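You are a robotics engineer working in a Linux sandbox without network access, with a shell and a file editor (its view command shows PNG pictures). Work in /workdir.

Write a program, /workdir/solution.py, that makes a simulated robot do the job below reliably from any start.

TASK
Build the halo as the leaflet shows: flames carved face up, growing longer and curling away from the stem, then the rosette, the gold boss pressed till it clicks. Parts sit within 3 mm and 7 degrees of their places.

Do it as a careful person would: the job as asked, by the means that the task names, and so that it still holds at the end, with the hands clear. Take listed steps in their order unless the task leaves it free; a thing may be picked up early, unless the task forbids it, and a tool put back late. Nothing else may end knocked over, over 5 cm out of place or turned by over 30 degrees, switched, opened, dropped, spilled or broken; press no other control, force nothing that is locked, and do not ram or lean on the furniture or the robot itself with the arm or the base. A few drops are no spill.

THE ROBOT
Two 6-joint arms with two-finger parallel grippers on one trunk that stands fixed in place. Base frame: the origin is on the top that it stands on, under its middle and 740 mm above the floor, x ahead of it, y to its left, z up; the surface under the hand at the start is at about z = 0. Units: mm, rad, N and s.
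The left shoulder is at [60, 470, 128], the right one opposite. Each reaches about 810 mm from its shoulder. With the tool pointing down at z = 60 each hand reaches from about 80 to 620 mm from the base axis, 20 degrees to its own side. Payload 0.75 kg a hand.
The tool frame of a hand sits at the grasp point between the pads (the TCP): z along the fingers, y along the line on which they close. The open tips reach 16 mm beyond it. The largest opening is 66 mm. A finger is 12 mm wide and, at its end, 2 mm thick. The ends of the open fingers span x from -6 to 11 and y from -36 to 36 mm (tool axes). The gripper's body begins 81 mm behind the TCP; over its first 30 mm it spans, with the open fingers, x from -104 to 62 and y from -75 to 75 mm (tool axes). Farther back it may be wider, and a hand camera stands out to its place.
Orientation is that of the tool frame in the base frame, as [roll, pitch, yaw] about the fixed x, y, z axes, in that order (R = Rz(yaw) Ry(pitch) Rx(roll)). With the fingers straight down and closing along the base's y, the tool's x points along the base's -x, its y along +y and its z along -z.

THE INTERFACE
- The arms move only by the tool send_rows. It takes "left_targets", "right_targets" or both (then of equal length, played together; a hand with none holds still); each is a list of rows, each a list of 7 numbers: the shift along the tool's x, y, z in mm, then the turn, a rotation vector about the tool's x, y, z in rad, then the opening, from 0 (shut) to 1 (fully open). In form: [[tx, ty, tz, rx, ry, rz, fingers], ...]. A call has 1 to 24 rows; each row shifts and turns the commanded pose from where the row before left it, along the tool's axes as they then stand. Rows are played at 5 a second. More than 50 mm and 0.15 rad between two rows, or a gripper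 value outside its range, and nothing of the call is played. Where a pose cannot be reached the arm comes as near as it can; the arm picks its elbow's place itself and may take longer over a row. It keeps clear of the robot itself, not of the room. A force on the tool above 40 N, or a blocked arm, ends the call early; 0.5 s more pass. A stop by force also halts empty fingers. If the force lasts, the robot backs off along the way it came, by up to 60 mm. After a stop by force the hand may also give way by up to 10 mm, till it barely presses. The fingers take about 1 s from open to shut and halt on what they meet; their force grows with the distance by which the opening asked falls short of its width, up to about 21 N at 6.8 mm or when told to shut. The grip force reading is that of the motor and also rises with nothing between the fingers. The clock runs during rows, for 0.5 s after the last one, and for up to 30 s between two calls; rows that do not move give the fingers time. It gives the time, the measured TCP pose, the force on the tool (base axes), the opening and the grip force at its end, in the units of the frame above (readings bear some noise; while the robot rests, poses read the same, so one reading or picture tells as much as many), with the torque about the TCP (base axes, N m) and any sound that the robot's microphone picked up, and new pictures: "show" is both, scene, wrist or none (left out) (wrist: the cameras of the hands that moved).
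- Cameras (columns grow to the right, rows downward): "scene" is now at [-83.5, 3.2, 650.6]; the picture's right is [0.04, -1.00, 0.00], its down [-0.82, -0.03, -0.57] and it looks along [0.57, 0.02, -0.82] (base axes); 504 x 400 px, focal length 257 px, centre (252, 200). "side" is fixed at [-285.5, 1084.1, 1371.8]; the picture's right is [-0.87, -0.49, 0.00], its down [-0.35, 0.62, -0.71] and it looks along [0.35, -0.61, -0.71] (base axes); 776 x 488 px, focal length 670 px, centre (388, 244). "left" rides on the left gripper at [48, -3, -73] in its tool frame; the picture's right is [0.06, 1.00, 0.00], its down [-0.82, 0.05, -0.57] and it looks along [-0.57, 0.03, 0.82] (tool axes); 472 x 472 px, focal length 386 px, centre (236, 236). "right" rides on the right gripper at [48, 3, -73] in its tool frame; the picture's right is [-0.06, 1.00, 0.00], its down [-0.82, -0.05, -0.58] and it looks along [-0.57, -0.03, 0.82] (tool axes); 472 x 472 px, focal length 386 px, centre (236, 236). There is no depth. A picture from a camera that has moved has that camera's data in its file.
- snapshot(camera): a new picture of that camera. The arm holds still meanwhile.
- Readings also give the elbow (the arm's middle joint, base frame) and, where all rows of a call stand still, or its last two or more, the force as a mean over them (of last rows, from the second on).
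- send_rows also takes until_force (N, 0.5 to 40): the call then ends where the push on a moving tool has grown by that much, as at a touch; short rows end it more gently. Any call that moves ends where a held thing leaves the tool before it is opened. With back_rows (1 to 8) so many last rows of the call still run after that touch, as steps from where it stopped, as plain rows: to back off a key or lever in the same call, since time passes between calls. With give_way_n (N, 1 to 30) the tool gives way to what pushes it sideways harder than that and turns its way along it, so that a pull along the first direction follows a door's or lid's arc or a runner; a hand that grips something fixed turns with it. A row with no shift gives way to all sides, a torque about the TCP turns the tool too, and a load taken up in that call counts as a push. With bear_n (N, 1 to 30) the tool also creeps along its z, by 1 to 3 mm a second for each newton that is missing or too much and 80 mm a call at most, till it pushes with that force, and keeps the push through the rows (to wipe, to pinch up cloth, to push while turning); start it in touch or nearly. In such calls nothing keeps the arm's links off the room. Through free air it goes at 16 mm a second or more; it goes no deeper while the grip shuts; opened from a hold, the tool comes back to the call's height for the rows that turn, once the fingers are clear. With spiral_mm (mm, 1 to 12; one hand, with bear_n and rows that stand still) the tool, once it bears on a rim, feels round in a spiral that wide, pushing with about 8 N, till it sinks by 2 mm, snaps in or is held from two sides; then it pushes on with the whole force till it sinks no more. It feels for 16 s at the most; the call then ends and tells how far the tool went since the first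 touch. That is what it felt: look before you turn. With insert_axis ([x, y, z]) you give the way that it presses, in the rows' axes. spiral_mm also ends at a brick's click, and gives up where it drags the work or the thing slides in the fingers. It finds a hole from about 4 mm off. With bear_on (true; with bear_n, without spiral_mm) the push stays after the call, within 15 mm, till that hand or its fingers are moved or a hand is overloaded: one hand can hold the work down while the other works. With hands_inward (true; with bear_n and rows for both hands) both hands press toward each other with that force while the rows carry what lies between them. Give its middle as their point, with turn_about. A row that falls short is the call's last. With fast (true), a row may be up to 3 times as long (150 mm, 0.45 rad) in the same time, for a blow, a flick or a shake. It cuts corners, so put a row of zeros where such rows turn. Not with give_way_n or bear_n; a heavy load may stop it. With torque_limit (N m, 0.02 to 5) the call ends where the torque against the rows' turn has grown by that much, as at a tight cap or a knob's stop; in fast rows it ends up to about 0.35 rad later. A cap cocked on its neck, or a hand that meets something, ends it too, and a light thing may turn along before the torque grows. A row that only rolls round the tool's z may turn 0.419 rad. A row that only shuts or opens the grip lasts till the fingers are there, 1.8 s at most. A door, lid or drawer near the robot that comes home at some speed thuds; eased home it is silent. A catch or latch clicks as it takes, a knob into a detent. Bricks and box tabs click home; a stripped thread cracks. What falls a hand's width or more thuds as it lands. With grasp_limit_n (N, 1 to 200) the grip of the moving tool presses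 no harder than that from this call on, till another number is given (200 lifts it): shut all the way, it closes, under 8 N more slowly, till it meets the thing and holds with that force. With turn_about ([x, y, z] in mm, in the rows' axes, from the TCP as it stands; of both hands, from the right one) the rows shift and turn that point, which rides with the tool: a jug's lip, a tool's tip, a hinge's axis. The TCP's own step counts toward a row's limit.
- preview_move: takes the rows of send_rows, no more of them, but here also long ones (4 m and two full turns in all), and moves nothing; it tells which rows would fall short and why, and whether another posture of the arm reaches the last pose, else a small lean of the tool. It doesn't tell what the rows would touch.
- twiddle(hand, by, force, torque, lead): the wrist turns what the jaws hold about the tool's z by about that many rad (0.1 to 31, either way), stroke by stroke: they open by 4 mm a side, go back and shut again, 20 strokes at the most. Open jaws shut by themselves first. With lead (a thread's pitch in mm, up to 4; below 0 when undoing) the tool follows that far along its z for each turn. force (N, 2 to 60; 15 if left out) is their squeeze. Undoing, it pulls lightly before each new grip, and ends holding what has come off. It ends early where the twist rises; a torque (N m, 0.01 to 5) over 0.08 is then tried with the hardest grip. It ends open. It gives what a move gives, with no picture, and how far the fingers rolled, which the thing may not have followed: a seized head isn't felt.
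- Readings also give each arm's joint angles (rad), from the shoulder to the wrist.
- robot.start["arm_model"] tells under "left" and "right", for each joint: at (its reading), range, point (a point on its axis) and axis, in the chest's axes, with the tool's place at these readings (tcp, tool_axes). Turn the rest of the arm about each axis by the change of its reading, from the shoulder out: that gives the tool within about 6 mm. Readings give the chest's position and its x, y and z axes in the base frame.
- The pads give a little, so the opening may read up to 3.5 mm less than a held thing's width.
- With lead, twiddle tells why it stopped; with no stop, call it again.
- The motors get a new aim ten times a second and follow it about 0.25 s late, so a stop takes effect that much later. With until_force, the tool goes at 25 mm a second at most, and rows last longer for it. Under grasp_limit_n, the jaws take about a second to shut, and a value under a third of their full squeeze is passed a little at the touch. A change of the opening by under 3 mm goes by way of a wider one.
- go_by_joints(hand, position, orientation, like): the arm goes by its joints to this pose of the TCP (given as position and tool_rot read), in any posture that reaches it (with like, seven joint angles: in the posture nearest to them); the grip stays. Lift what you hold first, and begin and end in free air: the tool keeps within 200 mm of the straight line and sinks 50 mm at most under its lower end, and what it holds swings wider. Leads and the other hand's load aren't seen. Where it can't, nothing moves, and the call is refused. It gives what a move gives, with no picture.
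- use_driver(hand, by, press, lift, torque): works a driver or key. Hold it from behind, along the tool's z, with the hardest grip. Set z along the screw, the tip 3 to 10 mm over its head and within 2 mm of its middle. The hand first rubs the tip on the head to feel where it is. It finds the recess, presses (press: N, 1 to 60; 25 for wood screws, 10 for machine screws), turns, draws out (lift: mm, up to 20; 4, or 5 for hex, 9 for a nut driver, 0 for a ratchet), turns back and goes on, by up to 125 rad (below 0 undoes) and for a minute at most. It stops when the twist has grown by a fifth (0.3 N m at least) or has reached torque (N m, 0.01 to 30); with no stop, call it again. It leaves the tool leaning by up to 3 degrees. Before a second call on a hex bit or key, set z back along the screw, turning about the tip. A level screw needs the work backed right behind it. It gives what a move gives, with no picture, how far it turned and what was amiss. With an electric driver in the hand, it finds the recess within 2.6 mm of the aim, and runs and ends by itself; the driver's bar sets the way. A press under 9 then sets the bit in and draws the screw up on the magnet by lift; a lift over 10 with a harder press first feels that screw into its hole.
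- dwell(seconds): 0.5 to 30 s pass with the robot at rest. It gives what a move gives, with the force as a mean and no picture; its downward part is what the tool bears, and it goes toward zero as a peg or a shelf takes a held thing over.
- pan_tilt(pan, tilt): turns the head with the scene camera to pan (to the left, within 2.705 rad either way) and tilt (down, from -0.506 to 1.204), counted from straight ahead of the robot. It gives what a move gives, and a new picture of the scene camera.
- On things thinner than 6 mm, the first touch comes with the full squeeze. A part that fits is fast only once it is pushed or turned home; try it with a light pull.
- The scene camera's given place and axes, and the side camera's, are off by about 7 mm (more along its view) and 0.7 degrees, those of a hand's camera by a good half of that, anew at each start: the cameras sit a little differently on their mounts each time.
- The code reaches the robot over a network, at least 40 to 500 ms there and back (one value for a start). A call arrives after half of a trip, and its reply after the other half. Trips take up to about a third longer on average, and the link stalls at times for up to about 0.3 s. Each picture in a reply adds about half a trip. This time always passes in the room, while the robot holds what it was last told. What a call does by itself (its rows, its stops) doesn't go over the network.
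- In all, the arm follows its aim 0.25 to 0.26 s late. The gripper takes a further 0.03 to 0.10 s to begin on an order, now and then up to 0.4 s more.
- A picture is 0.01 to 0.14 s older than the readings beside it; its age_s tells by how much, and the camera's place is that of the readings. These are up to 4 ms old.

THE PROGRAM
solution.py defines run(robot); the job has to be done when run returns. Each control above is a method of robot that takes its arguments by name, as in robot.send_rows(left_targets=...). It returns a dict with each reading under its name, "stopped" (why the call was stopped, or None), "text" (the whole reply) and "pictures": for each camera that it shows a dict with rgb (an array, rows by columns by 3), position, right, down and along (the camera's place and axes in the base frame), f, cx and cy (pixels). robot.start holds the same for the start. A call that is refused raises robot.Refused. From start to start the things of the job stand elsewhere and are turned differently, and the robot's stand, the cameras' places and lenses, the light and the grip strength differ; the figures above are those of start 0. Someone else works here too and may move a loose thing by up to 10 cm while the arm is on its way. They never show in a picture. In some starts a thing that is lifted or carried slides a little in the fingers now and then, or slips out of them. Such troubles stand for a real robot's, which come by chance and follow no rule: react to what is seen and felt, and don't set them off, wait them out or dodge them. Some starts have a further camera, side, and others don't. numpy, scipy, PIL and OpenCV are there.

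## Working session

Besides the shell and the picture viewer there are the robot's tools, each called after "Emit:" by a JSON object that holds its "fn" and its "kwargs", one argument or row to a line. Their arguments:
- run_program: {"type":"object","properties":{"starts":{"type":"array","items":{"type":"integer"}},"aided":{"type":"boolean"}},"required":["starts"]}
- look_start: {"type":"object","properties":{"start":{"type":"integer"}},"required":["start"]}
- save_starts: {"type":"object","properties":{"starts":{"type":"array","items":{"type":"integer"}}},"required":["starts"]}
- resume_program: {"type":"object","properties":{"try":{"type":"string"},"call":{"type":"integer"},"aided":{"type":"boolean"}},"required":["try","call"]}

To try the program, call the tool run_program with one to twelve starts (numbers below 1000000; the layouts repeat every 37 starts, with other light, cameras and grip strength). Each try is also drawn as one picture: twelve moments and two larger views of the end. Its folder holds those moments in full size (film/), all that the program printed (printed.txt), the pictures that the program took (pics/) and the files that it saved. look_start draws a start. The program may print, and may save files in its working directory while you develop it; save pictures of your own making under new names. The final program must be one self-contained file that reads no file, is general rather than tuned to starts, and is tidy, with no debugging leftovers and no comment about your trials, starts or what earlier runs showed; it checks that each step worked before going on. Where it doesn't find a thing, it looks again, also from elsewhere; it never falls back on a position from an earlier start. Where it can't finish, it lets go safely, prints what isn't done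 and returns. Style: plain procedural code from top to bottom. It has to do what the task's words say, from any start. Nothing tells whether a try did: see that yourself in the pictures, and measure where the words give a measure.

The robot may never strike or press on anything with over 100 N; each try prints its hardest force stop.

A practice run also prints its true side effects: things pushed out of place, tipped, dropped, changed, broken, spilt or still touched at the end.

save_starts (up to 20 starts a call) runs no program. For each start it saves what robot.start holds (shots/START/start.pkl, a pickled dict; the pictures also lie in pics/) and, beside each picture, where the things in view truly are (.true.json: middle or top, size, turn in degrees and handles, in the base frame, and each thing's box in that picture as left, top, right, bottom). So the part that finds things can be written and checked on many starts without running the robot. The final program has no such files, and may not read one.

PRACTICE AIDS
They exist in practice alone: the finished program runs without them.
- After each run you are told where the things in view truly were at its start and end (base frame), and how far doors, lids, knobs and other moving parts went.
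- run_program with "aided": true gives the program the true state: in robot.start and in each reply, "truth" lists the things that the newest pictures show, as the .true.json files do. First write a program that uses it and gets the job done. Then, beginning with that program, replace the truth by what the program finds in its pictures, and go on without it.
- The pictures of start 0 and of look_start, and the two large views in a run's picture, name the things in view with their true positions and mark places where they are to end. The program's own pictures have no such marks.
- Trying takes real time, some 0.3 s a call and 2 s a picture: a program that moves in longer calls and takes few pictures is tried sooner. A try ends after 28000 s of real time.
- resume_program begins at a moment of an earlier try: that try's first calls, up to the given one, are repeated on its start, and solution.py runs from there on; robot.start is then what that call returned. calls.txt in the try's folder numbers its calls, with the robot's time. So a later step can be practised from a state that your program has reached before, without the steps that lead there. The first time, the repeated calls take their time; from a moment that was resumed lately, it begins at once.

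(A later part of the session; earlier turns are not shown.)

```bash
cd /workdir && cat p/d_find.py
```

```text
# ---------------------------------------------------------------- finding the parts

CALIBRATION_SPREAD = np.r_[0.03, 0.02, 0.02, 0.06, 0.03, 0.03, 3, 3, 4, 0.007, 0.007, 0.007]
DISC_VIEWS = ((260, 0, 0.3), (200, 1, -0.15), (200, 2.4, 0.3), (180, -0.7, 0.2), (200, -2.4, 0))


def middle(name):
    return apply(ROOM['at'][name], PART[name]['centre'])


def loose():
    """The parts that are known to lie loose on the table."""
    return [name for name in ROOM['at'] if name != DISC and name not in ROOM['fitted']]


def nearest_hands(point):
    return sorted(SIDE, key=lambda hand: norm((SHOULDER[hand] - point)[:2]))


def look_at(hand, point, distance, yaw=0., tilt=0.3):
    """A picture of a point by the hand's camera, from as near to this viewpoint as the arm gets; or None."""
    sighted = ARM[hand]['mount'][:3, 3] + distance * np.array([-0.47, 0, 0.88])
    for share in (1, 0.75, 0.5, 0):
        for lean in (0, 0.2, -0.2, 0.4, -0.4, 0.6):
            axes = rz(azimuth(hand, point)) @ ry(-lean) @ rz(yaw * share) @ DOWN @ ry(tilt)
            pose = frame(point) @ axes @ frame(-sighted)
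            if (pose @ TIP)[2, 3] > TRAVEL_HEIGHT and reaches(hand, pose, 4):
                if ARM[hand]['hold'] is None:
                    ARM[hand]['grip'] = FULL_OPENING
                travel(hand, pose, look=True, still=3)
                return hand_view(hand)
    return None


def head_view():
    for hand in SIDE:
        if not ARM[hand]['parked']:
            park(hand)
    reply = ROOM['robot'].pan_tilt(pan=0., tilt=1.1)
    picture = reply['pictures']['scene']
    dbg_truth(reply) #dbg
    dbg_other('head') #dbg
    view = view_of(picture, ROOM['head error'] @ camera_pose(picture))
    map_table(view)
    return view


def calibrate():
    """Finds the joint offsets and camera mounts of both arms that explain all their sightings of the disc."""
    first = {'left': 0, 'right': 12}

    def misfit(x):
        terms = [x[:24] / np.tile(CALIBRATION_SPREAD, 2)]
        for hand, q, seen, weight, spot in ROOM['sightings']:
            c, disc = x[first[hand]:][:12], flat(*x[24 + 3 * spot:][:3])
            error = weight @ twist(inv(forward(hand, q + c[:6]) @ mount(hand, c) @ seen) @ disc)
            terms.append(error / (1 + error @ error / 16) ** 0.25)
        return np.concatenate(terms)

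    start = np.concatenate([ARM['left']['calibration'], ARM['right']['calibration'], *ROOM['spots']])
    scale = np.r_[CALIBRATION_SPREAD, CALIBRATION_SPREAD, [3, 3, 0.03] * len(ROOM['spots'])]
    x = least_squares(misfit, start, x_scale=scale, max_nfev=12).x
    for hand in SIDE:
        ARM[hand]['calibration'] = x[first[hand]:][:12]
    ROOM['spots'] = list(x[24:].reshape(-1, 3))
    ROOM['at'][DISC] = flat(*ROOM['spots'][-1])
    dbg_note('   cal', misfit(x)[24:].std().round(2), x[:24] / np.tile([.01745] * 6 + [1] * 3 + [.01745] * 3, 2), x[-3:] * [1, 1, 57.3]) #dbg


def calibrate_head(view, patches):
    """Corrects the head camera's pose, so that the patches it sees fall on the parts that the hands have measured."""
    pairs = [(blob['place'], middle(name)) for blob in patches for name in loose()
             if norm(blob['place'] - middle(name)) < 30 and 0.75 < blob['area'] / PART[name]['area'] < 2.4]
    if len(pairs) < 6:
        return
    seen, measured = np.moveaxis(pairs, 1, 0)
    pixels, spread = project(view['lens'], apply(inv(view['pose']), seen)), np.repeat([8, 0.012], 3)

    def misfit(x):
        pose = view['pose'] @ frame(x[:3], turn(x[3:]))
        return np.r_[x / spread, (project(view['lens'], apply(inv(pose), measured)) - pixels).ravel()]

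    x = least_squares(misfit, np.zeros(6), x_scale=spread, loss='soft_l1').x
    ROOM['head error'] = view['pose'] @ frame(x[:3], turn(x[3:])) @ inv(view['pose']) @ ROOM['head error']
    dbg_note('   head cal', len(pairs), show6(x), misfit(np.zeros(6))[6:].std().round(2), misfit(x)[6:].std().round(2), 'wall', ROOM['right wall'], ROOM['back wall'], [int(np.interp(y, *ROOM['foot'])) for y in range(-300, 400, 50)]) #dbg


def measure_halo(hand, viewpoint=DISC_VIEWS[0], reach=60):
    """Looks at the halo, as far as it is built, from a viewpoint. Gives the fit with the arm's angles, or None."""
    view = look_at(hand, middle(DISC), *viewpoint)
    if view is None:
        return None
    model = halo_model([name for name in ROOM['fitted'] if name in FLAMES])
    rough = slide(view, model, ROOM['at'][DISC], reach, np.arange(-0.2, 0.21, 0.05), (0.93, 1, 1.07))
    found = fit(view, model, rough, (30, 30, 30, 0.1, 0.1, 0.1), (14, 10, 6, 4, 3, 2, 2))
    dbg_note('   disc', found['count'], round(found['share'], 2), show6(twist(inv(ROOM['at'][DISC]) @ found['pose']))) #dbg
    return dict(found, q=view['q']) if good(found) and found['count'] >= 120 else None


def study_disc(viewpoints):
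    """Looks at the bare disc from these viewpoints with both hands, and calibrates the arms on it."""
    disc, sure = ROOM['at'][DISC], 0
    ROOM['spots'].append(np.r_[disc[:2, 3], heading(disc)])
    for hand in nearest_hands(disc[:3, 3]):
        for viewpoint in viewpoints:
            earlier = sum(sighting[0] == hand for sighting in ROOM['sightings'])
            found = measure_halo(hand, viewpoint, 60 if earlier else 110)
            if found is None or (sure > 1 and earlier > 2 and norm(gap(found['pose'], ROOM['at'][DISC])[:2]) > 20):
                continue
            covariance = 4 * inv(found['information']) + np.diag(np.repeat([0.25, 0.0015], 3) ** 2)
            weight = np.linalg.cholesky(inv(covariance)).T
            ROOM['sightings'].append((hand, found['q'], found['seen'], weight, len(ROOM['spots']) - 1))
            calibrate()
            sure += 1
    return sure >= len(viewpoints)


def move_halo(disc):
    ROOM['at'].update({name: place_of(name, disc) for name in [DISC] + ROOM['fitted']})


def pinpoint_halo():
    """Measures the halo's pose with a hand's camera, from near where it is thought to be."""
    for viewpoint in DISC_VIEWS[:2]:
        for hand in nearest_hands(middle(DISC)):
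            found = measure_halo(hand, viewpoint)
            if found is not None:
                move_halo(level(found['pose']))
                return True
    return False


def spot_halo(view):
    """The halo's rough pose in the head camera's picture, or None."""
    if DISC not in ROOM['at']:
        matches = [match for threshold in (0.17, 0.13, 0.22) for blob in blobs(view, threshold)
                   for match in likeness(view, blob, [DISC]) if match[0] > 0.65]
        return max(matches, key=lambda match: match[0])[2] if matches else None
    model, disc = halo_model(ROOM['fitted']), ROOM['at'][DISC]
    near = (10, (-0.1, -0.05, 0, 0.05, 0.1))
    for searches in ([near], [(55, np.arange(-3.1, 3.1, 0.1)), near]):
        rough = disc
        for reach, angles in searches:
            rough = slide(view, model, rough, reach, angles)
            place = on_table(view, project(view['lens'], (inv(view['pose']) @ rough)[:3, 3]), 0)
            rough = flat(place[0], place[1], heading(rough))
        if norm(gap(rough, disc)[:3]) < 12:
            break
    return rough


def find_disc():
    """Finds the bare disc with the head camera, and calibrates the arms and the head camera on it."""
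    for _ in range(3):
        rough = spot_halo(head_view())
        if rough is not None:
            ROOM['at'][DISC] = rough
            if study_disc(DISC_VIEWS):
                ROOM['head error'] = frame(gap(ROOM['at'][DISC], rough)[:3]) @ ROOM['head error']
                return True
            del ROOM['at'][DISC]
    return False


def forget(name):
    """Notes that a part no longer lies where it did."""
    ROOM['last'][name] = ROOM['at'].pop(name)


def resting(pose):
    """A measured pose put flat on the table, unless the part clearly leans on something."""
    return level(pose) if slant(pose) < 0.1 and pose[2, 3] < 9 else pose


def explained(place):
    """Whether a patch seen at this place is a known part."""
    return any(norm((middle(name) - place)[:2]) < (45 if name == DISC else 17) for name in ROOM['at'])


def others_in(view, name):
    """The pixels taken up by all known parts but this one."""
    mask = np.zeros_like(view['hidden'])
    for other, pose in ROOM['at'].items():
        if other != name and norm((middle(other) - view['pose'][:3, 3])[:2]) < 280:
            mask |= cover(view, PART[other], pose, 13)
    return mask


def background(view, name):
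    """The view tuned to a part, and the pixels against which its outline cannot be told."""
    return tuned(view, name), 0 if name in (ROSETTE, BOSS) else others_in(view, name)


def seating(view, name):
    """How much too high a part stands in its place; None if the view does not show it there."""
    (view, hidden), place = background(view, name), place_of(name, ROOM['at'][DISC])
    spread = (2, 2, 4, 0.06, 0.08, 0.06) if name in FLAMES else (1, 1, 4, 0.03, 0.03, 0.1)
    found = max((fit(view, PART[name], place, spread, (16, 12, 8, 5, 3, 2, 2), hidden, lifted(place, height))
                 for height in (0, 7)), key=lambda result: result['count'])
    error = twist(inv(place) @ found['pose'])
    say('seated', name, found['count'], round(found['share'], 2), show6(error)) #dbg
    square = norm(error[3:5]) < 0.15 and (abs(error[5]) < 0.1 or name == BOSS)
    return error[2] if good(found) and norm(error[:2]) < 4 and square else None


def inspect(place):
    """Looks down on a place and notes every loose part that is in full view, and any that was lost there."""
    views = (look_at(hand, place, 260) for hand in nearest_hands(place))
    view, told = next((view for view in views if view is not None), None), [DISC, *ROOM['fitted']]
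    if view is None:
        return
    for threshold in (0.17, 0.26):
        for blob in blobs(view, threshold):
            if blob['whole'] and not explained(blob['place']) and norm((blob['place'] - place)[:2]) < 220:
                name, pose = identify(view, blob) or (DISC, None)
                if name not in told:
                    ROOM['at'][name] = level(pose)
                    told.append(name)
                    dbg_note('   found', name, show6(twist(pose)), name in DBG.get('truth',{}) and 'err '+show6(gap(pose,dbg_pose(DBG['truth'][name])))) #dbg
    for name in [name for name in ROOM['last'] if name not in ROOM['at']]:
        tuned_view, known = background(view, name)
        home = place_of(name, ROOM['at'][DISC])
        height = seating(view, name) if norm(gap(ROOM['last'][name], home)[:2]) < 15 else None
        pose = make_out(tuned_view, name, known) if height is None else lifted(home, max(height, 0))
        if pose is not None:
            ROOM['at'][name] = resting(pose)
            say('made out', name, show6(twist(pose))) #dbg


def survey(wanted):
    """Brings the places of the halo and the parts up to date. Sweeps the table if one of those wanted is missing."""
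    view = head_view()
    rough = spot_halo(view)
    if rough is None:
        return False
    error = gap(rough, ROOM['at'].get(DISC, shift(0, 0, 99)))
    dbg_note('   head sees halo', show6(error)) #dbg
    if norm(error[:3]) > 12 or abs(error[5]) > 0.15:
        say('halo moved', show6(error)) #dbg
        move_halo(rough)
        pinpoint_halo()
    patches = blobs(view, 0.17, cover(view, halo_model(ROOM['fitted']), rough, 7))
    for blob in sorted(patches, key=lambda blob: blob['place'][1]):
        familiar = any(norm(blob['place'] - stray) < 15 for stray, _ in ROOM['strays'])
        if not explained(blob['place']) and not familiar and blob['area'] < 7000:
            inspect(blob['place'])
    calibrate_head(view, patches)
    ROOM['strays'] = [(blob['place'], np.sqrt(blob['area'] / 3)) for blob in patches if not explained(blob['place'])]
    places = ([ROOM['last'][name][:3, 3] for name in wanted if name in ROOM['last']] + [middle(DISC)]
              + [stray for stray, _ in ROOM['strays']]
              + [np.array([x, y, 7.]) for y in (-400, -240, -80, 80, 240, 400) for x in (150, 320, 490)])
    for place in places:
        if any(name not in ROOM['at'] for name in wanted):
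            say('sweep', place, [(name,dbg_tell(name)) for name in wanted if name not in ROOM['at']]) #dbg
            inspect(place)
    return all(name in ROOM['at'] for name in wanted)


def sight(hand, name):
    """Measures a loose part from close by, near where it is thought to lie. Gives its pose, or None."""
    view, part, pose = hand_view(hand), PART[name], ROOM['at'][name]
    hidden, tilt = others_in(view, name), 0.01 + 0.3 * slant(pose)
    if pose[2, 3] > 5:
        view, hidden = background(view, name)
    rough = slide(view, part, pose, 60, np.arange(-0.15, 0.16, 0.05), hidden=hidden)
    found = fit(view, part, pose, (15, 15, 1.5 + 20 * slant(pose), tilt, tilt, 0.2), (10, 8, 5, 3, 2, 2), hidden, rough)
    dbg_note('   sight', name, found['count'], round(found['share'], 2), show6(twist(inv(pose) @ found['pose']))) #dbg
    return found['pose'] if good(found) else None
```

```bash
cd /workdir && cat p/e_plan.py p/dbg.py build.py ed.py ol.py sm.sh
```

```text
# ---------------------------------------------------------------- planning

LEANS = [(0, 0)] + [(pitch * i, roll * j) for pitch, roll in ((0.2, 0), (0, 0.14), (0.4, 0), (0.2, 0.14), (0.4, 0.14),
                                                              (0.6, 0), (0.6, 0.14))
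                    for i in ((1, -1) if pitch else (1,)) for j in ((1, -1) if roll else (1,))]


def footprint(name, pose):
    return apply(pose, PART[name]['footprint'])[:, :2]


def distance(points, name):
    return cdist(points, footprint(name, ROOM['at'][name])).min()


def open_width(name):
    return min(PART[name]['width'] + 17, FULL_OPENING)


def grasps(name, lean=(0, 0)):
    """The tool's poses in the part's frame for taking it. A flame's first one has the camera over its tenon."""
    part, (pitch, roll) = PART[name], lean
    count = 2 if name in FLAMES else 8 if name == ROSETTE else 12
    rise = 5 * abs(pitch) + open_width(name) / 2 * abs(roll)
    return [lifted(frame(part['grip']), rise) @ rz((2 * k + (name == ROSETTE)) * np.pi / count) @ DOWN
            @ ry(pitch) @ rx(roll) @ inv(TIP) for k in range(count)]


def can_take(hand, name, pose, grasp, spare=2):
    """Whether the hand gets to a part that lies at this pose, with room for its open fingers."""
    if not reaches(hand, pose @ grasp, spare):
        return False
    half = open_width(name) / 2
    fingers = apply(pose @ grasp, [(x, side * (half + y), z) for side in (1, -1)
                                   for x, y, z in ((-2, 2, 16), (9, 2, 16), (-6, 8, 2), (11, 8, 2))])
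    return all(distance(fingers[:, :2], other) > 3 + spare for other, place in ROOM['at'].items()
               if other != name and place[2, 3] + 14 > fingers[:, 2].min())


def strain(hand, pose):
    """A measure of how awkward a pose of the tool is for the arm."""
    q = joints_for(hand, pose)
    return max(0, 1.3 - q[2]) + 0.1 * abs(q[5])


def place_of(name, disc, turns=0):
    return disc @ PART[name]['place'] @ rz(2 * np.pi * turns / PART[name]['turns'])


def easiest_turns(hand, name, grasp, disc):
    """Of the ways in which a held part fits, the one that suits the arm best."""
    return min(range(PART[name]['turns']), key=lambda turns: strain(hand, place_of(name, disc, turns) @ grasp))


def plan_fitting(name, pose, disc):
    """The hand and the upright grasp that take a part from this pose straight to its place, or None."""
    plans = []
    for hand in SIDE:
        takes = [grasp for grasp in grasps(name)[:1 if name in FLAMES else None] if can_take(hand, name, pose, grasp)]
        if takes:
            grasp = min(takes, key=lambda grasp: strain(hand, pose @ grasp))
            goal = place_of(name, disc, easiest_turns(hand, name, grasp, disc)) @ grasp
            if reaches(hand, goal):
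                plans.append((strain(hand, pose @ grasp) + 2 * strain(hand, goal), hand, grasp))
    return min(plans, key=lambda plan: plan[0])[1:] if plans else None


def plan_move(name, spots):
    """The hand, the plainest grasp and the first of these spots for moving a part, or None."""
    pose = ROOM['at'][name]
    for lean in LEANS:
        takes = [(hand, grasp) for hand in SIDE for grasp in grasps(name, lean) if can_take(hand, name, pose, grasp)]
        takes.sort(key=lambda take: strain(take[0], pose @ take[1]))
        for spot in spots if takes else ():
            for hand, grasp in takes:
                if can_take(hand, name, spot, grasp, 4):
                    return hand, grasp, spot
    return None


def in_the_way(name, disc):
    """The loose parts that lie where this part, or the disc, has to go."""
    points = footprint(name, place_of(name, disc))
    return [other for other in loose() if other != name and distance(points, other) < 20]


def workable(disc, spare, hands=2):
    """Whether so many hands can reach each empty slot of a disc at this pose, and its flame has room there."""
    empty = [name for name in FLAMES if name not in ROOM['fitted']]
    return (all(sum(reaches(hand, place_of(name, disc) @ grasps(name)[0], spare) for hand in SIDE) >= hands
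                for name in empty)
            and all(clear(apply(place_of(name, disc), PART[name]['footprint']), spare + 4) for name in [DISC] + empty))


def choose_site():
    """The workable pose for the disc at which the fewest parts have to be moved out of the way."""
    sites = [flat(x, 0, angle) for x in (200, 210, 220) for angle in np.arange(0, 2 * np.pi, np.pi / 60)]
    for spare in (6, 4, 2):
        costs = []
        for site in sites:
            if workable(site, spare):
                moved = {other for name in [DISC] + FLAMES for other in in_the_way(name, site)
                         if name == DISC or ORDER.index(other) > ORDER.index(name)}
                costs.append((len(moved) + site[0, 3] / 100, site))
        if costs:
            return min(costs, key=lambda cost: cost[0])[1]
    return None


def room_at(point, name):
    """How far a point of the table is from the nearest thing other than this part."""
    return min([distance([point], other) for other in ROOM['at'] if other != name]
               + [norm(point - stray[:2]) - radius - 13 for stray, radius in ROOM['strays']])


def free_spots(name, pose):
    """Free poses on the table, clear of the halo's site, from which a part can go straight to its place."""
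    part, site, near = PART[name], ROOM['site'], pose[:2, 3]
    size = norm(part['footprint'] - part['centre'], axis=1).max()
    places = [np.array([x, y]) for x in range(130, 480, 20) for y in range(-390, 391, 20)]
    spots = []
    for p in sorted(places, key=lambda p: norm(p - near) + 2 * abs(norm(abs(p) - [60, 470]) - 360)):
        if (len(spots) < 120 and norm(p - site[:2, 3]) > 165 + size and clear(circle(size + 20, 0) + [*p, 0])
                and room_at(p, name) > size + 22):
            for hand in nearest_hands(np.r_[p, 0]):
                for angle in (0, 0.7, -0.7, 1.4, -1.4, 2.1, -2.1):
                    spot = flat(*p, azimuth(hand, p) + angle) @ shift(*-part['centre'][:2], 0)
                    if (can_take(hand, name, spot, grasps(name)[0], 6)
                            and (name not in FLAMES or reaches(hand, place_of(name, site) @ grasps(name)[0]))):
                        spots.append(spot)
    return spots


import pickle, os, time
np.set_printoptions(precision=1,suppress=True,linewidth=170)
DBG=dict(calls=0,log=[],view=None,marks=[],n=0,t0=time.time())
def dbg_note(*a):
    DBG.setdefault('file',open('log.txt','a'));print(*a,file=DBG['file'],flush=True)
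def say(*a):
    dbg_note('##',DBG['calls'],*a)
def show6(e): return '[%.1f %.1f %.1f | %.1f %.1f %.1f]'%tuple(np.r_[e[:3],np.degrees(e[3:])])
def dbg_call(hand,r,complete):
    DBG['calls']+=1;dbg_truth(r)
    extra=[l for l in r['text'].split('\n') if not l.split(':')[0] in r and not l.startswith(('left','right','chest','head','time'))]
    dbg_note(DBG['calls'],hand[0],'t%.0f'%r['time'],(tool(hand)@TIP)[:3,3],'F',r[hand+'_wrist_force'],'op',r[hand+'_opening'],'P' if r.get('pictures') else '','STOP? HEARD '+str(r['heard']) if r.get('heard') else '','' if complete else 'STOP '+str(r['stopped']),' '.join(extra)[:300])
def dbg_miss(hand,end,run=np.zeros(6)):
    A=ARM[hand];dbg_note('    miss',show6(gap(tool(hand)@TIP,tool_at(hand,end)@TIP)),'dq',1000*(A['q']-end),'lead',1000*(A['aim']-A['q']),'run',(1000*run).astype(int))
    if 0: open('slack.txt','a').write(' '.join(map(str,[SIDE[hand],int(A['hold'] is not None),*A['q'],*A['aim'],*end,*run]))+'\n')
def dbg_flush():
    v=DBG['view']
    if v is None or not DBG.get('draw',True): return
    o=cv2.resize(v['image'].astype(np.uint8),None,fx=1.5,fy=1.5,interpolation=cv2.INTER_CUBIC)
    for P,A in DBG['marks']:
        for p,a in zip((P+.5)*1.5-.5,A): cv2.circle(o,(int(round(p[0])),int(round(p[1]))),1,(0,255,255) if a else (255,0,255),-1)
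    cv2.imwrite('v%03d.jpg'%DBG['n'],o[...,::-1])
def dbg_fit(v,P,A):
    if DBG['view'] is None or v['image'] is not DBG['view']['image']: DBG.update(view=v,marks=[],n=DBG['calls'])
    DBG['marks'].append((P,A));dbg_flush()
def dbg_save(tag=''):
    pickle.dump((ARM,{k:v for k,v in ROOM.items() if k not in('robot','reply')},DBG['calls']),open('state%03d.pkl'%DBG['calls'],'wb'));say('saved',tag)
def dbg_load(robot,f):
    a,r,DBG['calls']=pickle.load(open(f,'rb'));ARM.update(a);ROOM.update(r,robot=robot,reply=robot.start)
def dbg_other(t):
    DBG['calls']+=1;dbg_note(DBG['calls'],t)
TNAME={'halo disc':DISC,'lotus rosette':ROSETTE,'gold boss':BOSS}
def dbg_pose(t):
    n=TNAME.get(t['name'],t['name']);a=np.radians(t['yaw'])
    if n==DISC: T=flat(*t['centre'][:2],a+np.pi/2)@shift(26,0,0)
    elif n not in FLAMES: T=flat(*t['centre'][:2],a)
    else: P=PART[n]['solids'][0][0];T=flat(*t['centre'][:2],a)@frame(-(P.min(0)+P.max(0))/2)
    return lifted(T,t['foot_top_z'][0])
def dbg_truth(r):
    for t in r.get('truth',[]): DBG.setdefault('truth',{})[TNAME.get(t['name'],t['name'])]=t
def dbg_tell(name):
    t=DBG.get('truth',{}).get(name)
    return t and (t['centre'],t['yaw'],'tilt',t['tilt'],t['foot_top_z'])
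def dbg_end():
    dbg_truth(ROOM['robot'].snapshot(camera='scene'));T=DBG.get('truth',{})
    if DISC in T:
        for n in ORDER:
            if n in T:
                e=twist(inv(place_of(n,dbg_pose(T[DISC])))@dbg_pose(T[n]))
                if n not in FLAMES: e[5]=(e[5]+np.pi/8)%(np.pi/4)-np.pi/8
                say('TRUE',n,show6(e),'tilt',T[n]['tilt'],T[n]['foot_top_z'])
    say('END real %.0f s cpu %.0f s'%(time.time()-DBG['t0'],time.process_time()))
import sys,re
fs=['a_base.py','b_arm.py','c_see.py','d_find.py','e_plan.py','f_job.py']
s=''.join(open('/workdir/p/'+f).read() for f in fs)
if 'final' in sys.argv:
    s=''.join(l for l in s.splitlines(True) if '#dbg' not in l)
else:
    s+='\n'+open('/workdir/p/dbg.py').read()
    for a in sys.argv[1:]: s+='\n'+open(a).read()
compile(s,'solution.py','exec')
open('/workdir/solution.py','w').write(s)
import re
def sub(f,a,b,n=1):
    s=open('/workdir/p/'+f).read();assert s.count(a)>=1,(f,a);assert n==0 or s.count(a)==n,(f,a,s.count(a));open('/workdir/p/'+f,'w').write(s.replace(a,b))
def fn(f,name,new):
    s=open('/workdir/p/'+f).read();m=re.search(r'^def '+name+r'\(.*?(?=^\n\n\S|\Z)',s,re.S|re.M);assert m,name
    open('/workdir/p/'+f,'w').write(s[:m.start()]+new.strip('\n')+'\n'+s[m.end():])
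"""offline helpers: load a run's picture as a view"""
import json,pickle,glob,sys
import solution as S
from solution import *
from PIL import Image
S.DBG['draw']=False;S.DBG['file']=open('/tmp/ol.txt','w')
def pic(f):
    j=json.load(open(f[:-4]+'.json'));j['rgb']=np.array(Image.open(f).convert('RGB'));return j
def load(run,n=None):
    fs=sorted(glob.glob(run+'/state*.pkl'));f=fs[-1] if n is None else fs[n]
    a,r,c=pickle.load(open(f,'rb'));ARM.update(a);ROOM.update(r);return c
def hview(f,op=66):
    p=pic(f);hand='left' if 'left' in f.split('/')[-1] else 'right'
    ARM[hand]['q']=inverse(hand,camera_pose(p)@inv(ARM[hand]['mount']))
    ROOM['reply']={'pictures':{hand:p},hand+'_opening':op}
    return hand_view(hand)
#!/bin/bash
# one-screen summary of a run
echo "== $1"
awk '/^## [0-9]+ (pick|put|nudge|slide|hooked|halo moved|made out|sweep|site|bear)/{if(l)print "      ",l; l=""; print substr($0,4,70)} /insert/{if(l)print "      ",l; l=""} /  off /{l=$0; sub(/out.*grasp/,"G",l)} /seated/{if(l)print "      ",l; l=""; printf "       S %s\n", substr($0,index($0,"seated")+7)} /STOP/{print "!!",substr($0,1,160)} /TRUE|END/{print substr($0,8)}' $1/log.txt | cut -c1-130
tail -3 $1/printed.txt
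```

```bash
cd /workdir && cat p/f_job.py
```

```text
# ---------------------------------------------------------------- handling

def holds(hand, name):
    return ARM[hand]['hold'] is not None and -6 < opening(hand) - PART[name]['width'] < 7


def pivot(hand):
    """How far the held part has tipped in the fingers."""
    return slant(ARM[hand]['grasp'] @ ARM[hand]['hold'])


def firm(hand, name):
    """Whether the held part sits level in the fingers, with its widest point between the pads."""
    arm = ARM[hand]
    along, _, back = apply(inv(TIP) @ arm['hold'], PART[name]['hinge'])
    return pivot(hand) < 0.18 and back < 2.5 and (along if name in FLAMES else abs(along)) < 4.2


def check_hold(hand, name):
    """Measures how the part sits in the fingers. Tells whether it is there."""
    if not holds(hand, name):
        return False
    (view, hidden), part = background(hand_view(hand), name), PART[name]
    expected = tool(hand) @ ARM[hand]['hold']
    spread = (3, 3, 2, 0.05, 0.07, 0.08) if name in FLAMES else (3, 2, 1, 0.02, 0.02 if name == BOSS else 0.06, 0.06)
    found = fit(view, part, expected, spread, (16, 12, 8, 5, 3, 2, 2), hidden)
    if not good(found, 0.8):
        rough = slide(view, part, expected, 50, np.arange(-0.2, 0.21, 0.05), hidden=hidden)
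        again = fit(view, part, rough, 2 * np.array(spread), (20, 16, 12, 8, 5, 3, 2, 2), hidden)
        found = max(found, again, key=lambda result: result['count'])
    dbg_note('   hold', found['count'], round(found['share'], 2), show6(twist(inv(expected) @ found['pose'])), 'vs grasp', show6(twist(ARM[hand]['grasp'] @ inv(tool(hand)) @ found['pose']))) #dbg
    if good(found, 0.55):
        ARM[hand]['hold'] = inv(tool(hand)) @ found['pose']
    return good(found, 0.55)


def check_tipping(hand, name, before):
    """Measures how the held part has tipped since its hold was this one; it may be half hidden by now."""
    (view, hidden), part = background(hand_view(hand), name), PART[name]
    spread = (0.06, 0.06, 0.06, 0.01, 0.1, 0.02)
    found = fit(view, part, tool(hand) @ before, spread, (16, 12, 8, 5, 3, 2, 2), hidden,
                tool(hand) @ ARM[hand]['hold'], part['hinge'])
    dbg_note('   tipping', found['count'], round(found['share'], 2), 'vs grasp', show6(twist(ARM[hand]['grasp'] @ inv(tool(hand)) @ found['pose']))) #dbg
    if good(found, 0.7):
        ARM[hand]['hold'] = inv(tool(hand)) @ found['pose']
    return good(found, 0.7)


def let_go(hand, name, room=8, look=False):
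    """Opens the fingers by so much more than the part's width and lifts them straight off it."""
    arm = ARM[hand]
    set_grip(hand, min(max(opening(hand) + 2, PART[name]['width']) + room, FULL_OPENING))
    arm['hold'] = None
    above = joints_for(hand, lifted(tool(hand), 18))
    path = line(hand, arm['q'], above, 4) + line(hand, above, joints_for(hand, lifted(tool(hand), 45)), 14)
    drive(hand, path, look=look)


def take(hand, name, grasp):
    """Comes down on a part, looking on the way, and shuts the fingers on it. Tells whether they hold it."""
    arm = ARM[hand]
    say('pick', name, hand, show6(twist(grasp @ DOWN))) #dbg
    arm['grip'] = open_width(name)
    travel(hand, lifted(ROOM['at'][name] @ grasp, 30), look=True, still=3)
    for _ in range(3):
        pose = sight(hand, name)
        if pose is None:
            forget(name)
            return False
        ROOM['at'][name] = resting(pose)
        pose = frame(pose[:3, 3], resting(pose)[:3, :3])
        if not can_take(hand, name, pose, grasp, -1):
            return False
        error = gap(tool(hand), pose @ grasp)
        if norm(error[:2]) < 6 and norm(error[3:]) < 0.1:
            break
        move(hand, lifted(pose @ grasp, 30), look=True, still=3)
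    forget(name)
    if not move(hand, pose @ grasp, 6) or norm(gap(tool(hand) @ TIP, pose @ grasp @ TIP)[:3]) > 6:
        move(hand, lifted(tool(hand), 45))
        return False
    set_grip(hand, 0)
    arm.update(hold=inv(tool(hand)) @ pose, grasp=grasp, part=name)
    if not holds(hand, name):
        let_go(hand, name)
    return holds(hand, name)


def pick(hand, name, grasp):
    """Takes a part and lifts it. Tells whether it is in the fingers and was measured there."""
    if not take(hand, name, grasp):
        return False
    move(hand, lifted(tool(hand), 35), 10, look=True)
    if check_hold(hand, name):
        return True
    put_back(hand)
    ROOM['at'].pop(name, None)
    return False


def put(hand, name, spot):
    """Lays the held part down at a spot; the table levels it. Tells whether it got there."""
    arm = ARM[hand]
    say('put', name, hand, show6(twist(spot))) #dbg
    if holds(hand, name):
        travel(hand, raised(spot @ arm['grasp']), look=True)
        check_hold(hand, name)
    if not holds(hand, name):
        arm['hold'] = None
        return False
    held = level(spot @ arm['grasp'] @ arm['hold'])
    pose = spot @ inv(held) @ spot @ arm['grasp']
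    if not reaches(hand, pose):
        pose, spot = spot @ arm['grasp'], held
    move(hand, pose, 8)
    let_go(hand, name)
    ROOM['at'][name] = spot
    return True


def put_back(hand):
    """Lays what the hand holds down where it was taken from, or on a free spot if it leant on something there."""
    name = ARM[hand]['part']
    spots = [ROOM['last'][name]]
    if spots[0][2, 3] != 0:
        spots = [spot for spot in free_spots(name, spots[0]) if can_take(hand, name, spot, ARM[hand]['grasp'])] + spots
    put(hand, name, spots[0])


def fingertip_poses(point):
    """The hands and tool poses that put the shut fingertips on a point, the easiest first."""
    for lean in [(0, 0, 0)] + [way for size in (0.2, 0.4, 0.6) for way in circle(size, 0, 8)]:
        for hand in nearest_hands(point):
            for yaw in (0, 0.8, -0.8, 1.6, -1.6):
                pose = frame(point, turn(lean)) @ rz(azimuth(hand, point) + yaw) @ DOWN @ inv(TIP)
                if reaches(hand, pose, 2):
                    yield hand, pose


def nudge(name):
    """Drags a part that the fingers cannot get round into the open, with the fingertips on its top."""
    top = apply(ROOM['at'][name], [*PART[name]['centre'][:2], 14])
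    steps = [step for step in circle(40, 0, 16) if clear(apply(ROOM['at'][name], PART[name]['footprint']) + step)]
    steps.sort(key=lambda step: -min(room_at((top + step)[:2], name), 60)
               + 0.3 * abs(min(norm((top + step - shoulder)[:2]) for shoulder in SHOULDER.values()) - 360))
    poses = list(fingertip_poses(top))
    for step in steps:
        for hand, pose in poses:
            if reaches(hand, frame(step) @ pose):
                say('nudge', name, hand, step) #dbg
                ARM[hand]['grip'] = 0
                travel(hand, lifted(pose, 15), still=4)
                move(hand, lifted(pose, -8), 4)
                move(hand, lifted(frame(step) @ pose, -8), 4)
                move(hand, lifted(frame(step) @ pose, 35), 6, still=0)
                return forget(name)
    return None


def set_aside(name):
    """Moves a part to a free spot from which it can be fitted later."""
    plan = plan_move(name, free_spots(name, ROOM['at'][name]))
    if plan is None:
        nudge(name)
    elif pick(plan[0], name, plan[1]):
        put(plan[0], name, plan[2])


# ---------------------------------------------------------------- fitting

MOST_BIAS = np.array([4, 4, 5, 0.02, 0.02, 0.02])


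def see_halo(hand, name, wide=False):
    """Measures the disc past the part that is being fitted, and updates the places of all that is on it."""
    view, disc, hold = hand_view(hand), ROOM['at'][DISC], ARM[hand]['hold']
    hidden = cover(view, PART[name], place_of(name, disc) if hold is None else tool(hand) @ hold, 13)
    for other in loose():
        hidden |= cover(view, PART[other], ROOM['at'][other], 13)
    model = halo_model([other for other in ROOM['fitted'] if other in FLAMES and other != name])
    starts = [None, slide(view, model, disc, 30, (-0.06, -0.03, 0, 0.03, 0.06), hidden=hidden)] if wide else [None]
    found = max((fit(view, model, disc, (4, 4, 0.4, 0.003, 0.003, 0.05), (12, 8, 6, 4, 3, 2, 2), hidden, start)
                 for start in starts), key=lambda result: result['count'])
    dbg_note('   halo', found['count'], round(found['share'], 2), show6(twist(inv(disc) @ found['pose'])), show6(twist(found['pose']))) #dbg
    lying = good(found, 0.55) and abs(found['pose'][2, 3]) < 4 and slant(found['pose']) < 0.03
    if lying:
        move_halo(lifted(level(found['pose']), found['pose'][2, 3]))
    return lying


def astray(hand, name, turns):
    """How far the nose of the held part is from where it belongs, in base axes."""
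    nose = frame(PART[name]['nose'])
    return gap(tool(hand) @ ARM[hand]['hold'] @ nose, place_of(name, ROOM['at'][DISC], turns) @ nose)


def feel_home(hand, name, turns):
    """Lines the held part up and lets it down under a light load, stirring, for as long as it sinks.

    A push makes the soft arm slide outward, so the aim goes inward with it. Gives how high the part still stands.
    """
    arm, entry, nose = ARM[hand], PART[name]['entry'], frame(PART[name]['nose'])
    inward = rz(azimuth(hand, ROOM['at'][DISC][:3, 3]))[:3, 0] * -0.45
    hold, off, bias, stalls, corrections = arm['hold'], astray(hand, name, turns), np.zeros(6), 0, 0
    hinge = apply(hold, PART[name]['hinge'])
    for step in range(28):
        height = off[2]
        aloft, inside = height > entry + 1, height < entry - 2.5
        lining_up = step == 0 or (not inside and norm(off[:2]) > (1.1 + 0.1 * corrections if aloft else 2.2))
        push = 0 if lining_up else 2 if aloft else 4.5 if inside else 2.7
        wanted = (entry + 3 if aloft else height + 1) if lining_up else min(height, entry) - push
        goal = lifted(place_of(name, ROOM['at'][DISC], turns), wanted) @ nose
        aim = frame(goal[:3, 3] + bias[:3] + inward * min(push, 2.7), turn(bias[3:]) @ goal[:3, :3])
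        aim = aim @ inv(arm['hold'] @ nose)
        if not allowed(hand, joints_for(hand, aim), -4):
            break
        touching = not (lining_up and aloft)
        complete = stir(hand, aim, 1.6, calm=8 * (aloft and touching), look=touching)
        if touching and holds(hand, name):
            if (name == BOSS or not check_tipping(hand, name, hold)) and check_hold(hand, name):
                hold = arm['hold']
            see_halo(hand, name)
        if not holds(hand, name):
            break
        off = astray(hand, name, turns)
        if off[2] > entry + 1:
            gains = [0.5, 0.5, 0.5, 0.3, 0.3, 0.3]
        else:
            gains = [0.35 * (off[2] > entry - 2.5 and not aloft)] * 2 + [0] * 4
        bias = (bias - (off - [0, 0, wanted, 0, 0, 0]) * gains).clip(-MOST_BIAS, MOST_BIAS)
        dbg_note('   off', step, 'L' if lining_up else 'P', show6(twist(inv(place_of(name, ROOM['at'][DISC], turns) @ nose) @ tool(hand) @ arm['hold'] @ nose)), 'out %.1f' % (off[:3] @ inward / -0.45), 'bias', bias[:3], 'grasp', show6(twist(arm['grasp'] @ arm['hold']))) #dbg
        corrections += lining_up
        stalls = 0 if height - off[2] > 0.7 else stalls + (not lining_up)
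        slipping = (pivot(hand) > (0.35 if off[2] < entry - 5 else 0.24)
                    or norm(apply(arm['hold'], PART[name]['hinge']) - hinge) > 5)
        home = off[2] < 1.5 or (name == BOSS and ROOM['clicked'])
        if home or stalls > (1 if off[2] < entry - 8 else 3) or corrections > 12 or slipping or not complete:
            break
    return off[2]


def insert(hand, name, turns):
    """Brings the held part into its slot, or over the peg. Tells whether it is in far enough to be let go."""
    arm, entry = ARM[hand], PART[name]['entry']
    for _ in range(3):
        say('insert', name, hand) #dbg
        above = lifted(place_of(name, ROOM['at'][DISC], turns), entry + 35)
        travel(hand, raised(above @ arm['grasp']), look=True, still=3)
        if not (check_hold(hand, name) and firm(hand, name) and see_halo(hand, name, wide=True)):
            return False
        pose = place_of(name, ROOM['at'][DISC], turns) @ inv(arm['hold'])
        if not reaches(hand, pose, -3):
            return False
        move(hand, lifted(pose, entry + 8), 8, still=0)
        deep = feel_home(hand, name, turns) < 0.55 * entry
        if deep or (name == BOSS and ROOM['clicked']) or not holds(hand, name):
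            return holds(hand, name)
        stalled = tool(hand)
        move(hand, lifted(stalled, 16), 3, look=True)
        if holds(hand, name) and not see_halo(hand, name):
            # The halo has come up with the part, so the part is in.
            say('hooked') #dbg
            move(hand, stalled, 3)
            return True
    return False


def straighten(hand):
    """Uses the flame just fitted as a handle to slide the halo back onto its site."""
    error = gap(ROOM['site'], ROOM['at'][DISC])
    if 4 < norm(error[:2]) + 150 * abs(error[5]) < 40:
        change = level(ROOM['site']) @ inv(level(ROOM['at'][DISC]))
        if allowed(hand, joints_for(hand, change @ tool(hand)), -2):
            say('straighten', show6(error)) #dbg
            stir(hand, change @ tool(hand), 0.5)
            move_halo(change @ ROOM['at'][DISC])


def press_to_click(hand):
    """Bears down little by little until the boss clicks, then eases off. Much more force would spring it again."""
    arm = ARM[hand]
    start = arm['aim']
    for depth in range(3, 25, 3):
        aim = inverse(hand, lifted(forward(hand, start), -depth))
        complete = send(hand, line(hand, arm['aim'], aim, 1.5), still=3)
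        say('bear', depth, ROOM['clicked'], (tool(hand) @ TIP)[:3, 3], ROOM['reply'][hand + '_wrist_force']) #dbg
        if ROOM['clicked'] or not complete or ROOM['reply'][hand + '_wrist_force'][2] > 18:
            break
    send(hand, line(hand, arm['aim'], start, 3))


def press(hand, name, pose, depth):
    """Presses with shut fingers from a pose of the tool, aiming this much lower, and comes up again."""
    ARM[hand]['grip'] = 0
    travel(hand, lifted(pose, 30), look=True, still=5)
    before = ROOM['at'][DISC]
    see_halo(hand, name)
    pose = ROOM['at'][DISC] @ inv(before) @ pose
    move(hand, lifted(pose, 8), 8, still=0)
    if name == BOSS:
        stir(hand, lifted(pose, -2), 1.2, calm=4)
        if not ROOM['clicked']:
            press_to_click(hand)
    else:
        move(hand, lifted(pose, -depth), 2, still=4)
    say('pressed', name, show6(gap(tool(hand), pose))) #dbg
    move(hand, lifted(pose, 25), 4, still=0)


def seat(hand, name):
    """Presses a part that stands proud, or the boss till it clicks, with the hand above it. Tells if it is home."""
    for depth in (8, 14, 20, None):
        see_halo(hand, name, wide=True)
        height = seating(hand_view(hand), name)
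        done = ROOM['clicked'] if name == BOSS else height is not None and height < (1.3 if depth else 2.5)
        if done or height is None or depth is None:
            return done
        above, place = tool(hand), place_of(name, ROOM['at'][DISC])
        if name in FLAMES:
            pose = place @ shift(-7, 0, 16) @ DOWN
        else:
            top = (0, 0, 17) if name == BOSS else (0, 11, 12)
            pose = frame(place[:3, 3]) @ rz(heading(above @ DOWN)) @ frame(top) @ DOWN
        press(hand, name, pose @ inv(TIP), depth)
        ARM[hand]['grip'] = open_width(name)
        move(hand, above, look=True, still=5)


def fit_part(hand, name):
    """Fits the held part, lets go of it and checks it. Tells whether it is home."""
    ROOM['clicked'] = False
    turns = easiest_turns(hand, name, ARM[hand]['grasp'], ROOM['at'][DISC])
    if not insert(hand, name, turns):
        put_back(hand)
        return False
    if name in FLAMES and astray(hand, name, turns)[2] < 6:
        straighten(hand)
    if name == BOSS and not ROOM['clicked']:
        press_to_click(hand)
    ROOM['last'][name] = tool(hand) @ ARM[hand]['hold']
    let_go(hand, name, 3.5 if name in FLAMES else 5, look=True)
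    return seat(hand, name)


def reseat(name):
    """Goes back to a part that is in its place, or nearly, and seats it. Tells whether it is home."""
    poses = [lifted(place_of(name, ROOM['at'][DISC]) @ grasp, 45)
             for grasp in grasps(name)[:1 if name in FLAMES else None]]
    hand, pose = min(((hand, pose) for hand in SIDE for pose in poses),
                     key=lambda plan: strain(*plan) + 10 * (not reaches(*plan)))
    ARM[hand]['grip'] = open_width(name)
    travel(hand, pose, look=True, still=3)
    return seat(hand, name)


# ---------------------------------------------------------------- the job

def set_out_disc():
    """Brings the disc to where both hands reach all its slots, moving aside what lies there."""
    site = ROOM['site'] = choose_site()
    if site is None:
        return False
    say('site', show6(twist(ROOM['site']))) #dbg
    for _ in range(20):
        if not survey(PART):
            continue
        disc, blockers = ROOM['at'][DISC], in_the_way(DISC, site)
        if norm(gap(disc, site)[:3]) < 15 and workable(disc, 1):
            study_disc(DISC_VIEWS[1:])
            ROOM['site'] = level(ROOM['at'][DISC])
            return True
        if blockers:
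            set_aside(blockers[0])
            continue
        turned = [site @ rz(side * k * np.pi / 6) for k in range(1, 7) for side in (1, -1)]
        plan = plan_move(DISC, [site]) or plan_move(DISC, [spot for spot in turned if not in_the_way(DISC, spot)])
        if plan is None:
            return False
        hand, grasp, spot = plan
        if pick(hand, DISC, grasp) and put(hand, DISC, spot):
            pinpoint_halo()
    return False


def slide_halo_back():
    """Slides the halo back to its site by the peg, after clearing the way."""
    disc, site = ROOM['at'][DISC], ROOM['site']
    blockers = [other for pose in (site, frame(gap(disc, site)[:3] / 2) @ site)
                for name in [DISC] + ROOM['fitted'] for other in in_the_way(name, pose)]
    plan = plan_move(DISC, [site])
    if blockers:
        set_aside(blockers[0])
    elif plan is not None:
        hand, grasp, _ = plan
        say('slide halo', hand) #dbg
        if take(hand, DISC, grasp):
            move(hand, site @ inv(level(tool(hand) @ ARM[hand]['hold'])) @ tool(hand), 5)
            let_go(hand, DISC)
            disc = site
        move_halo(disc)
        pinpoint_halo()


def add(name):
    """Fits one part to the halo, clearing its way and trying again where a step fails."""
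    misses = 0
    for attempt in range(14):
        if not survey([name]):
            misses += 1
            if misses == 2:
                return False
            continue
        disc, done = ROOM['at'][DISC], False
        if name in FLAMES and not workable(disc, 0, hands=1):
            slide_halo_back()
            continue
        if norm(gap(disc, ROOM['site'])[:3]) > 25:
            ROOM['site'] = level(disc)
        blockers, plan = in_the_way(name, disc), plan_fitting(name, ROOM['at'][name], disc)
        if norm(gap(ROOM['at'][name], place_of(name, disc))[:2]) < 4 and attempt % 3:
            forget(name)
            done = reseat(name)
        elif blockers or plan is None:
            set_aside((blockers + [name])[0])
        else:
            done = pick(plan[0], name, plan[1]) and fit_part(plan[0], name)
        if done:
            ROOM['fitted'].append(name)
            move_halo(ROOM['at'][DISC])
            return True
    return False


def review():
    """Looks the halo over with both hands, presses down what has risen, and gives the parts that are not home."""
    doubtful = list(ROOM['fitted'])
    for hand in SIDE:
        if doubtful and look_at(hand, ROOM['at'][DISC][:3, 3], 230) is not None and see_halo(hand, BOSS, wide=True):
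            heights = {name: seating(hand_view(hand), name) for name in doubtful}
            doubtful = [name for name, height in heights.items() if height is None or height > 2]
    return [name for name in doubtful if not reseat(name)]


def begin(robot):
    ROOM.update(robot=robot, reply=robot.start, at={}, last={}, fitted=[], strays=[], sightings=[], spots=[],
                clicked=False)
    ROOM['head error'] = np.eye(4)
    for hand in SIDE:
        pose = read_pose(robot.start, hand)
        q = inverse(hand, pose)
        ARM[hand] = dict(aim=q, q=q, grip=FULL_OPENING, hold=None, parked=False, calibration=np.zeros(12),
                         mount=inv(pose) @ camera_pose(robot.start['pictures'][hand]))
    picture = robot.start['pictures']['scene']
    map_table(view_of(picture, camera_pose(picture)))


def build():
    """Builds the halo in the leaflet's order. Gives the parts that are not home."""
    if not (find_disc() and survey(PART) and set_out_disc()):
        return ORDER
    dbg_save('disc set') #dbg
    for name in ORDER:
        if not add(name):
            return ORDER[ORDER.index(name):]
        dbg_save(name + ' done') #dbg
    return review()


def run(robot):
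    begin(robot)
    try:
        amiss = build()
    except robot.Refused as refusal:
        print('A move was refused:', refusal)
        amiss = [name for name in ORDER if name not in ROOM['fitted']]
    for hand in SIDE:
        if ARM[hand]['hold'] is not None:
            put_back(hand)
    for hand in SIDE:
        if not ARM[hand]['parked']:
            park(hand)
    print('Not done: ' + ', '.join(amiss) if amiss else 'The halo is built and the boss has clicked.')
    dbg_end() #dbg
```

```bash
cd /workdir && cp -r p p_old28 && ls runs | tail -15 && grep -v "miss" runs/028_start12/log.txt | head -70 | cut -c1-230
```

```text
027_start11
027_start24
027_start5
028_start1
028_start10
028_start12
028_start13
028_start14
028_start15
028_start2
028_start3
028_start4
028_start7
028_start8
028_start9
1 l t4 [315.8 450.2 214.3] F [7.6, -0.8, 2.1] op 65.8    
2 r t7 [ 316.8 -449.8  215.4] F [8.2, 1.1, 4.8] op 66.3    
3 head
4 r t9 [ 316.9 -449.9  215. ] F [2.9, -0.7, 3.4] op 66.3    
5 r t13 [319.7 -77.6 164.2] F [-11.0, -17.8, -7.3] op 66.3 P   
   disc 603 0.91 [16.1 0.9 -1.8 | -1.3 -0.7 3.4]
   cal 0.03 [ 0.   0.   0.   0.   0.   0.   0.   0.   0.   0.   0.   0.   0.  -0.1  0.1  1.2  0.8 -0.1  0.   0.1 -0.6  0.   0.   0. ] [339.6 -24.1  63.8]
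6 r t18 [365.  -89.3  84.5] F [10.3, 11.4, 0.3] op 66.3 P   
   disc 450 0.9 [-2.5 -3.2 -0.8 | -1.7 -0.0 0.3]
   cal 0.34 [ 0.   0.   0.   0.   0.   0.   0.   0.   0.   0.   0.   0.  -0.  -0.2  0.2  2.   1.2  1.8 -0.4 -1.2  0.3 -0.6 -0.1  0.1] [338.  -24.6  62. ]
7 r t24 [354.8 -24.7 104.8] F [-2.9, -6.4, 0.4] op 66.3 P   
   disc 505 0.91 [-1.3 -0.1 -0.3 | -0.1 0.8 0.0]
   cal 0.46 [ 0.   0.   0.   0.   0.   0.   0.   0.   0.   0.   0.   0.  -0.  -0.4  0.3  2.1  0.9  2.8  0.2 -1.7  0.7 -0.4  0.   0.2] [339.  -24.3  61. ]
8 r t31 [313.6 -43.7  85.1] F [-8.8, -13.1, -2.4] op 66.3    
9 r t33 [309.8 -44.5  83.5] F [-9.4, -13.4, -1.3] op 66.3 P   
   disc 27 0.05 [-28.7 -10.5 -14.8 | 4.6 1.1 6.0]
10 r t39 [323.5  16.3  93.9] F [-8.9, -17.0, -3.4] op 66.3 P   
   disc 85 0.17 [-43.7 -3.6 1.6 | 0.5 7.4 5.0]
11 r t44 [ 317.  -450.1  213.7] F [7.9, 0.2, 3.2] op 66.3    
12 l t45 [313.2 451.3 214.1] F [-2.3, 0.2, -0.6] op 65.8    
13 l t49 [305.6  26.1 155.4] F [-8.1, 15.5, -5.2] op 65.8 P   
   disc 464 0.94 [-68.2 -36.3 4.7 | -3.1 -0.1 7.5]
   cal 0.97 [  6.9  -1.1   1.9   0.7   2.3  14.8   5.5 -10.1  -4.2  -0.1  -0.4   0.6  -2.7  -0.9   1.1   2.1   1.    1.2  -0.9  -1.5   0.5  -0.4  -0.3  -0.1] [357.2 -41.1  59.9]
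14 l t55 [289.1 -40.7  83. ] F [-3.5, 14.8, -1.8] op 65.8 P   
   disc 401 0.93 [-11.7 -22.8 0.7 | -1.0 -3.4 -0.4]
   cal 1.87 [ 5.9 -2.2  2.7 -1.2  1.3 10.8 16.5 -1.6  7.6  1.   0.2  0.6 -4.5 -1.4  2.2  1.8  1.5 -3.2 -4.  -0.8 -0.4 -0.6 -0.9 -0.7] [365.7 -56.5  62.8]
15 l t61 [342.5 -67.  103.8] F [9.2, -16.8, -0.7] op 65.8 P   
   disc 440 0.84 [-11.3 2.7 1.5 | -3.6 -0.7 0.9]
   cal 2.36 [ 5.6 -1.1  2.2 -1.5  1.4  7.1  5.5  1.4  0.6  0.3  0.3  0.6 -4.7 -1.8  3.1  1.5  2.  -6.9 -7.  -0.4 -1.6 -0.7 -1.2 -1.2] [362.6 -63.1  66.5]
16 l t68 [348.8 -27.3  70.9] F [0.5, 0.1, 1.6] op 65.8    
17 l t70 [351.9 -19.9  68. ] F [-0.5, 1.5, 0.7] op 65.8 P   
   disc 452 0.96 [3.5 -3.9 0.4 | -0.3 -1.1 0.0]
   cal 2.24 [ 5.2 -0.7  1.  -1.5  2.2  4.3  1.3  0.5  3.8  0.2  0.2  0.4 -4.9 -2.1  3.7  1.3  2.4 -9.2 -9.  -0.2 -2.5 -0.7 -1.4 -1.4] [361.5 -67.9  68.8]
18 l t78 [386.6 -64.  103.6] F [-6.1, 11.7, -1.9] op 65.8 P   
   disc 465 0.94 [-0.5 -0.2 0.2 | 0.1 -0.0 0.1]
   cal 2.1 [ 5.2 -0.5  0.7 -1.5  2.3  4.4  1.2  0.6  3.7  0.2  0.2  0.4 -5.  -2.1  3.7  1.3  2.4 -9.3 -9.1 -0.2 -2.6 -0.7 -1.4 -1.5] [362.  -68.5  68.8]
19 l t85 [378.8 381.8 190.3] F [9.1, -3.7, 1.8] op 65.8    
20 l t87 [315.8 450.1 212.8] F [6.9, -2.2, 2.4] op 65.8    
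21 head
   head sees halo [-16.1 -63.4 0.0 | 0.0 0.0 -5.7]
## 21 halo moved [-16.1 -63.4 0.0 | 0.0 0.0 -5.7]
22 r t90 [ 294.2 -476.6  203.9] F [2.8, -0.2, 1.8] op 66.3    
23 r t94 [ 321.4 -169.6  163.5] F [-5.2, -7.2, -1.8] op 66.3 P   
   disc 529 0.84 [-12.5 7.0 1.5 | 1.2 3.1 8.9]
24 r t98 [ 180.4 -409.8  163.7] F [5.3, 3.9, 1.7] op 66.3 P   
   like crown flame 0.95 0.95 301 [ 140.8 -393.    -6.7]
   like left long flame 0.82 0.36 89 [ 146.6 -398.2    5.4]
   like right long flame 0.8 0.53 121 [ 144.5 -388.6   10.1]
   found crown flame [140.8 -393.0 -6.7 | 3.2 0.9 16.0] err [-22.6 -39.9 -6.7 | 3.1 1.2 7.0]
   like rosette 0.97 0.88 227 [ 274.3 -291.   -14. ]
   like right tiny flame 0.7 0.33 73 [ 262.9 -290.4   -4.2]
   like right short flame 0.71 0.2 46 [ 275.4 -309.2    2.6]
25 r t102 [ 302.  -329.9  163.8] F [-7.7, -4.9, -3.6] op 66.3 P   
   like rosette 0.97 0.98 167 [ 295.9 -316.7   -1.2]
   like crown flame 0.63 0.1 33 [ 305.8 -339.3    1.1]
   like left long flame 0.62 0.13 39 [ 311.5 -329.1    0.5]
   found rosette [295.9 -316.7 -1.2 | 0.1 0.4 12.9] err [-14.1 -46.7 -1.2 | 0.3 0.3 52.9]
   like right medium flame 0.71 0.23 60 [ 471.3 -178.1    3. ]
   like left medium flame 0.71 0.27 59 [ 477.3 -176.7   -2.9]
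   like left short flame 0.69 0.24 70 [ 494.5 -155.3   -1.1]
   like left medium flame 0.36 0.24 57 [ 478.3 -175.2   -1.7]
   like right short flame 0.35 0.18 51 [ 491.8 -154.8    1.7]
   like left short flame 0.34 0.21 57 [ 474.6 -171.     1.1]
26 r t105 [ 186.7 -238.7  163.1] F [2.5, 7.6, 0.2] op 66.3 P   
   like right tiny flame 0.93 0.88 174 [ 182.2 -209.4   -3.9]
   like right short flame 0.78 0.43 98 [ 177.6 -208.1  -12.4]
   like left tiny flame 0.75 0.32 53 [ 187.1 -217.2    0.2]
   found right tiny flame [182.2 -209.4 -3.9 | 0.8 2.8 -16.4] err [7.3 -44.3 -3.9 | 1.3 2.6 7.6]
27 r t109 [  58.1 -182.2  163.2] F [1.4, -8.5, -3.4] op 66.3 P   
   like left short flame 0.95 0.97 213 [  76.9 -134.8   -5.4]
```

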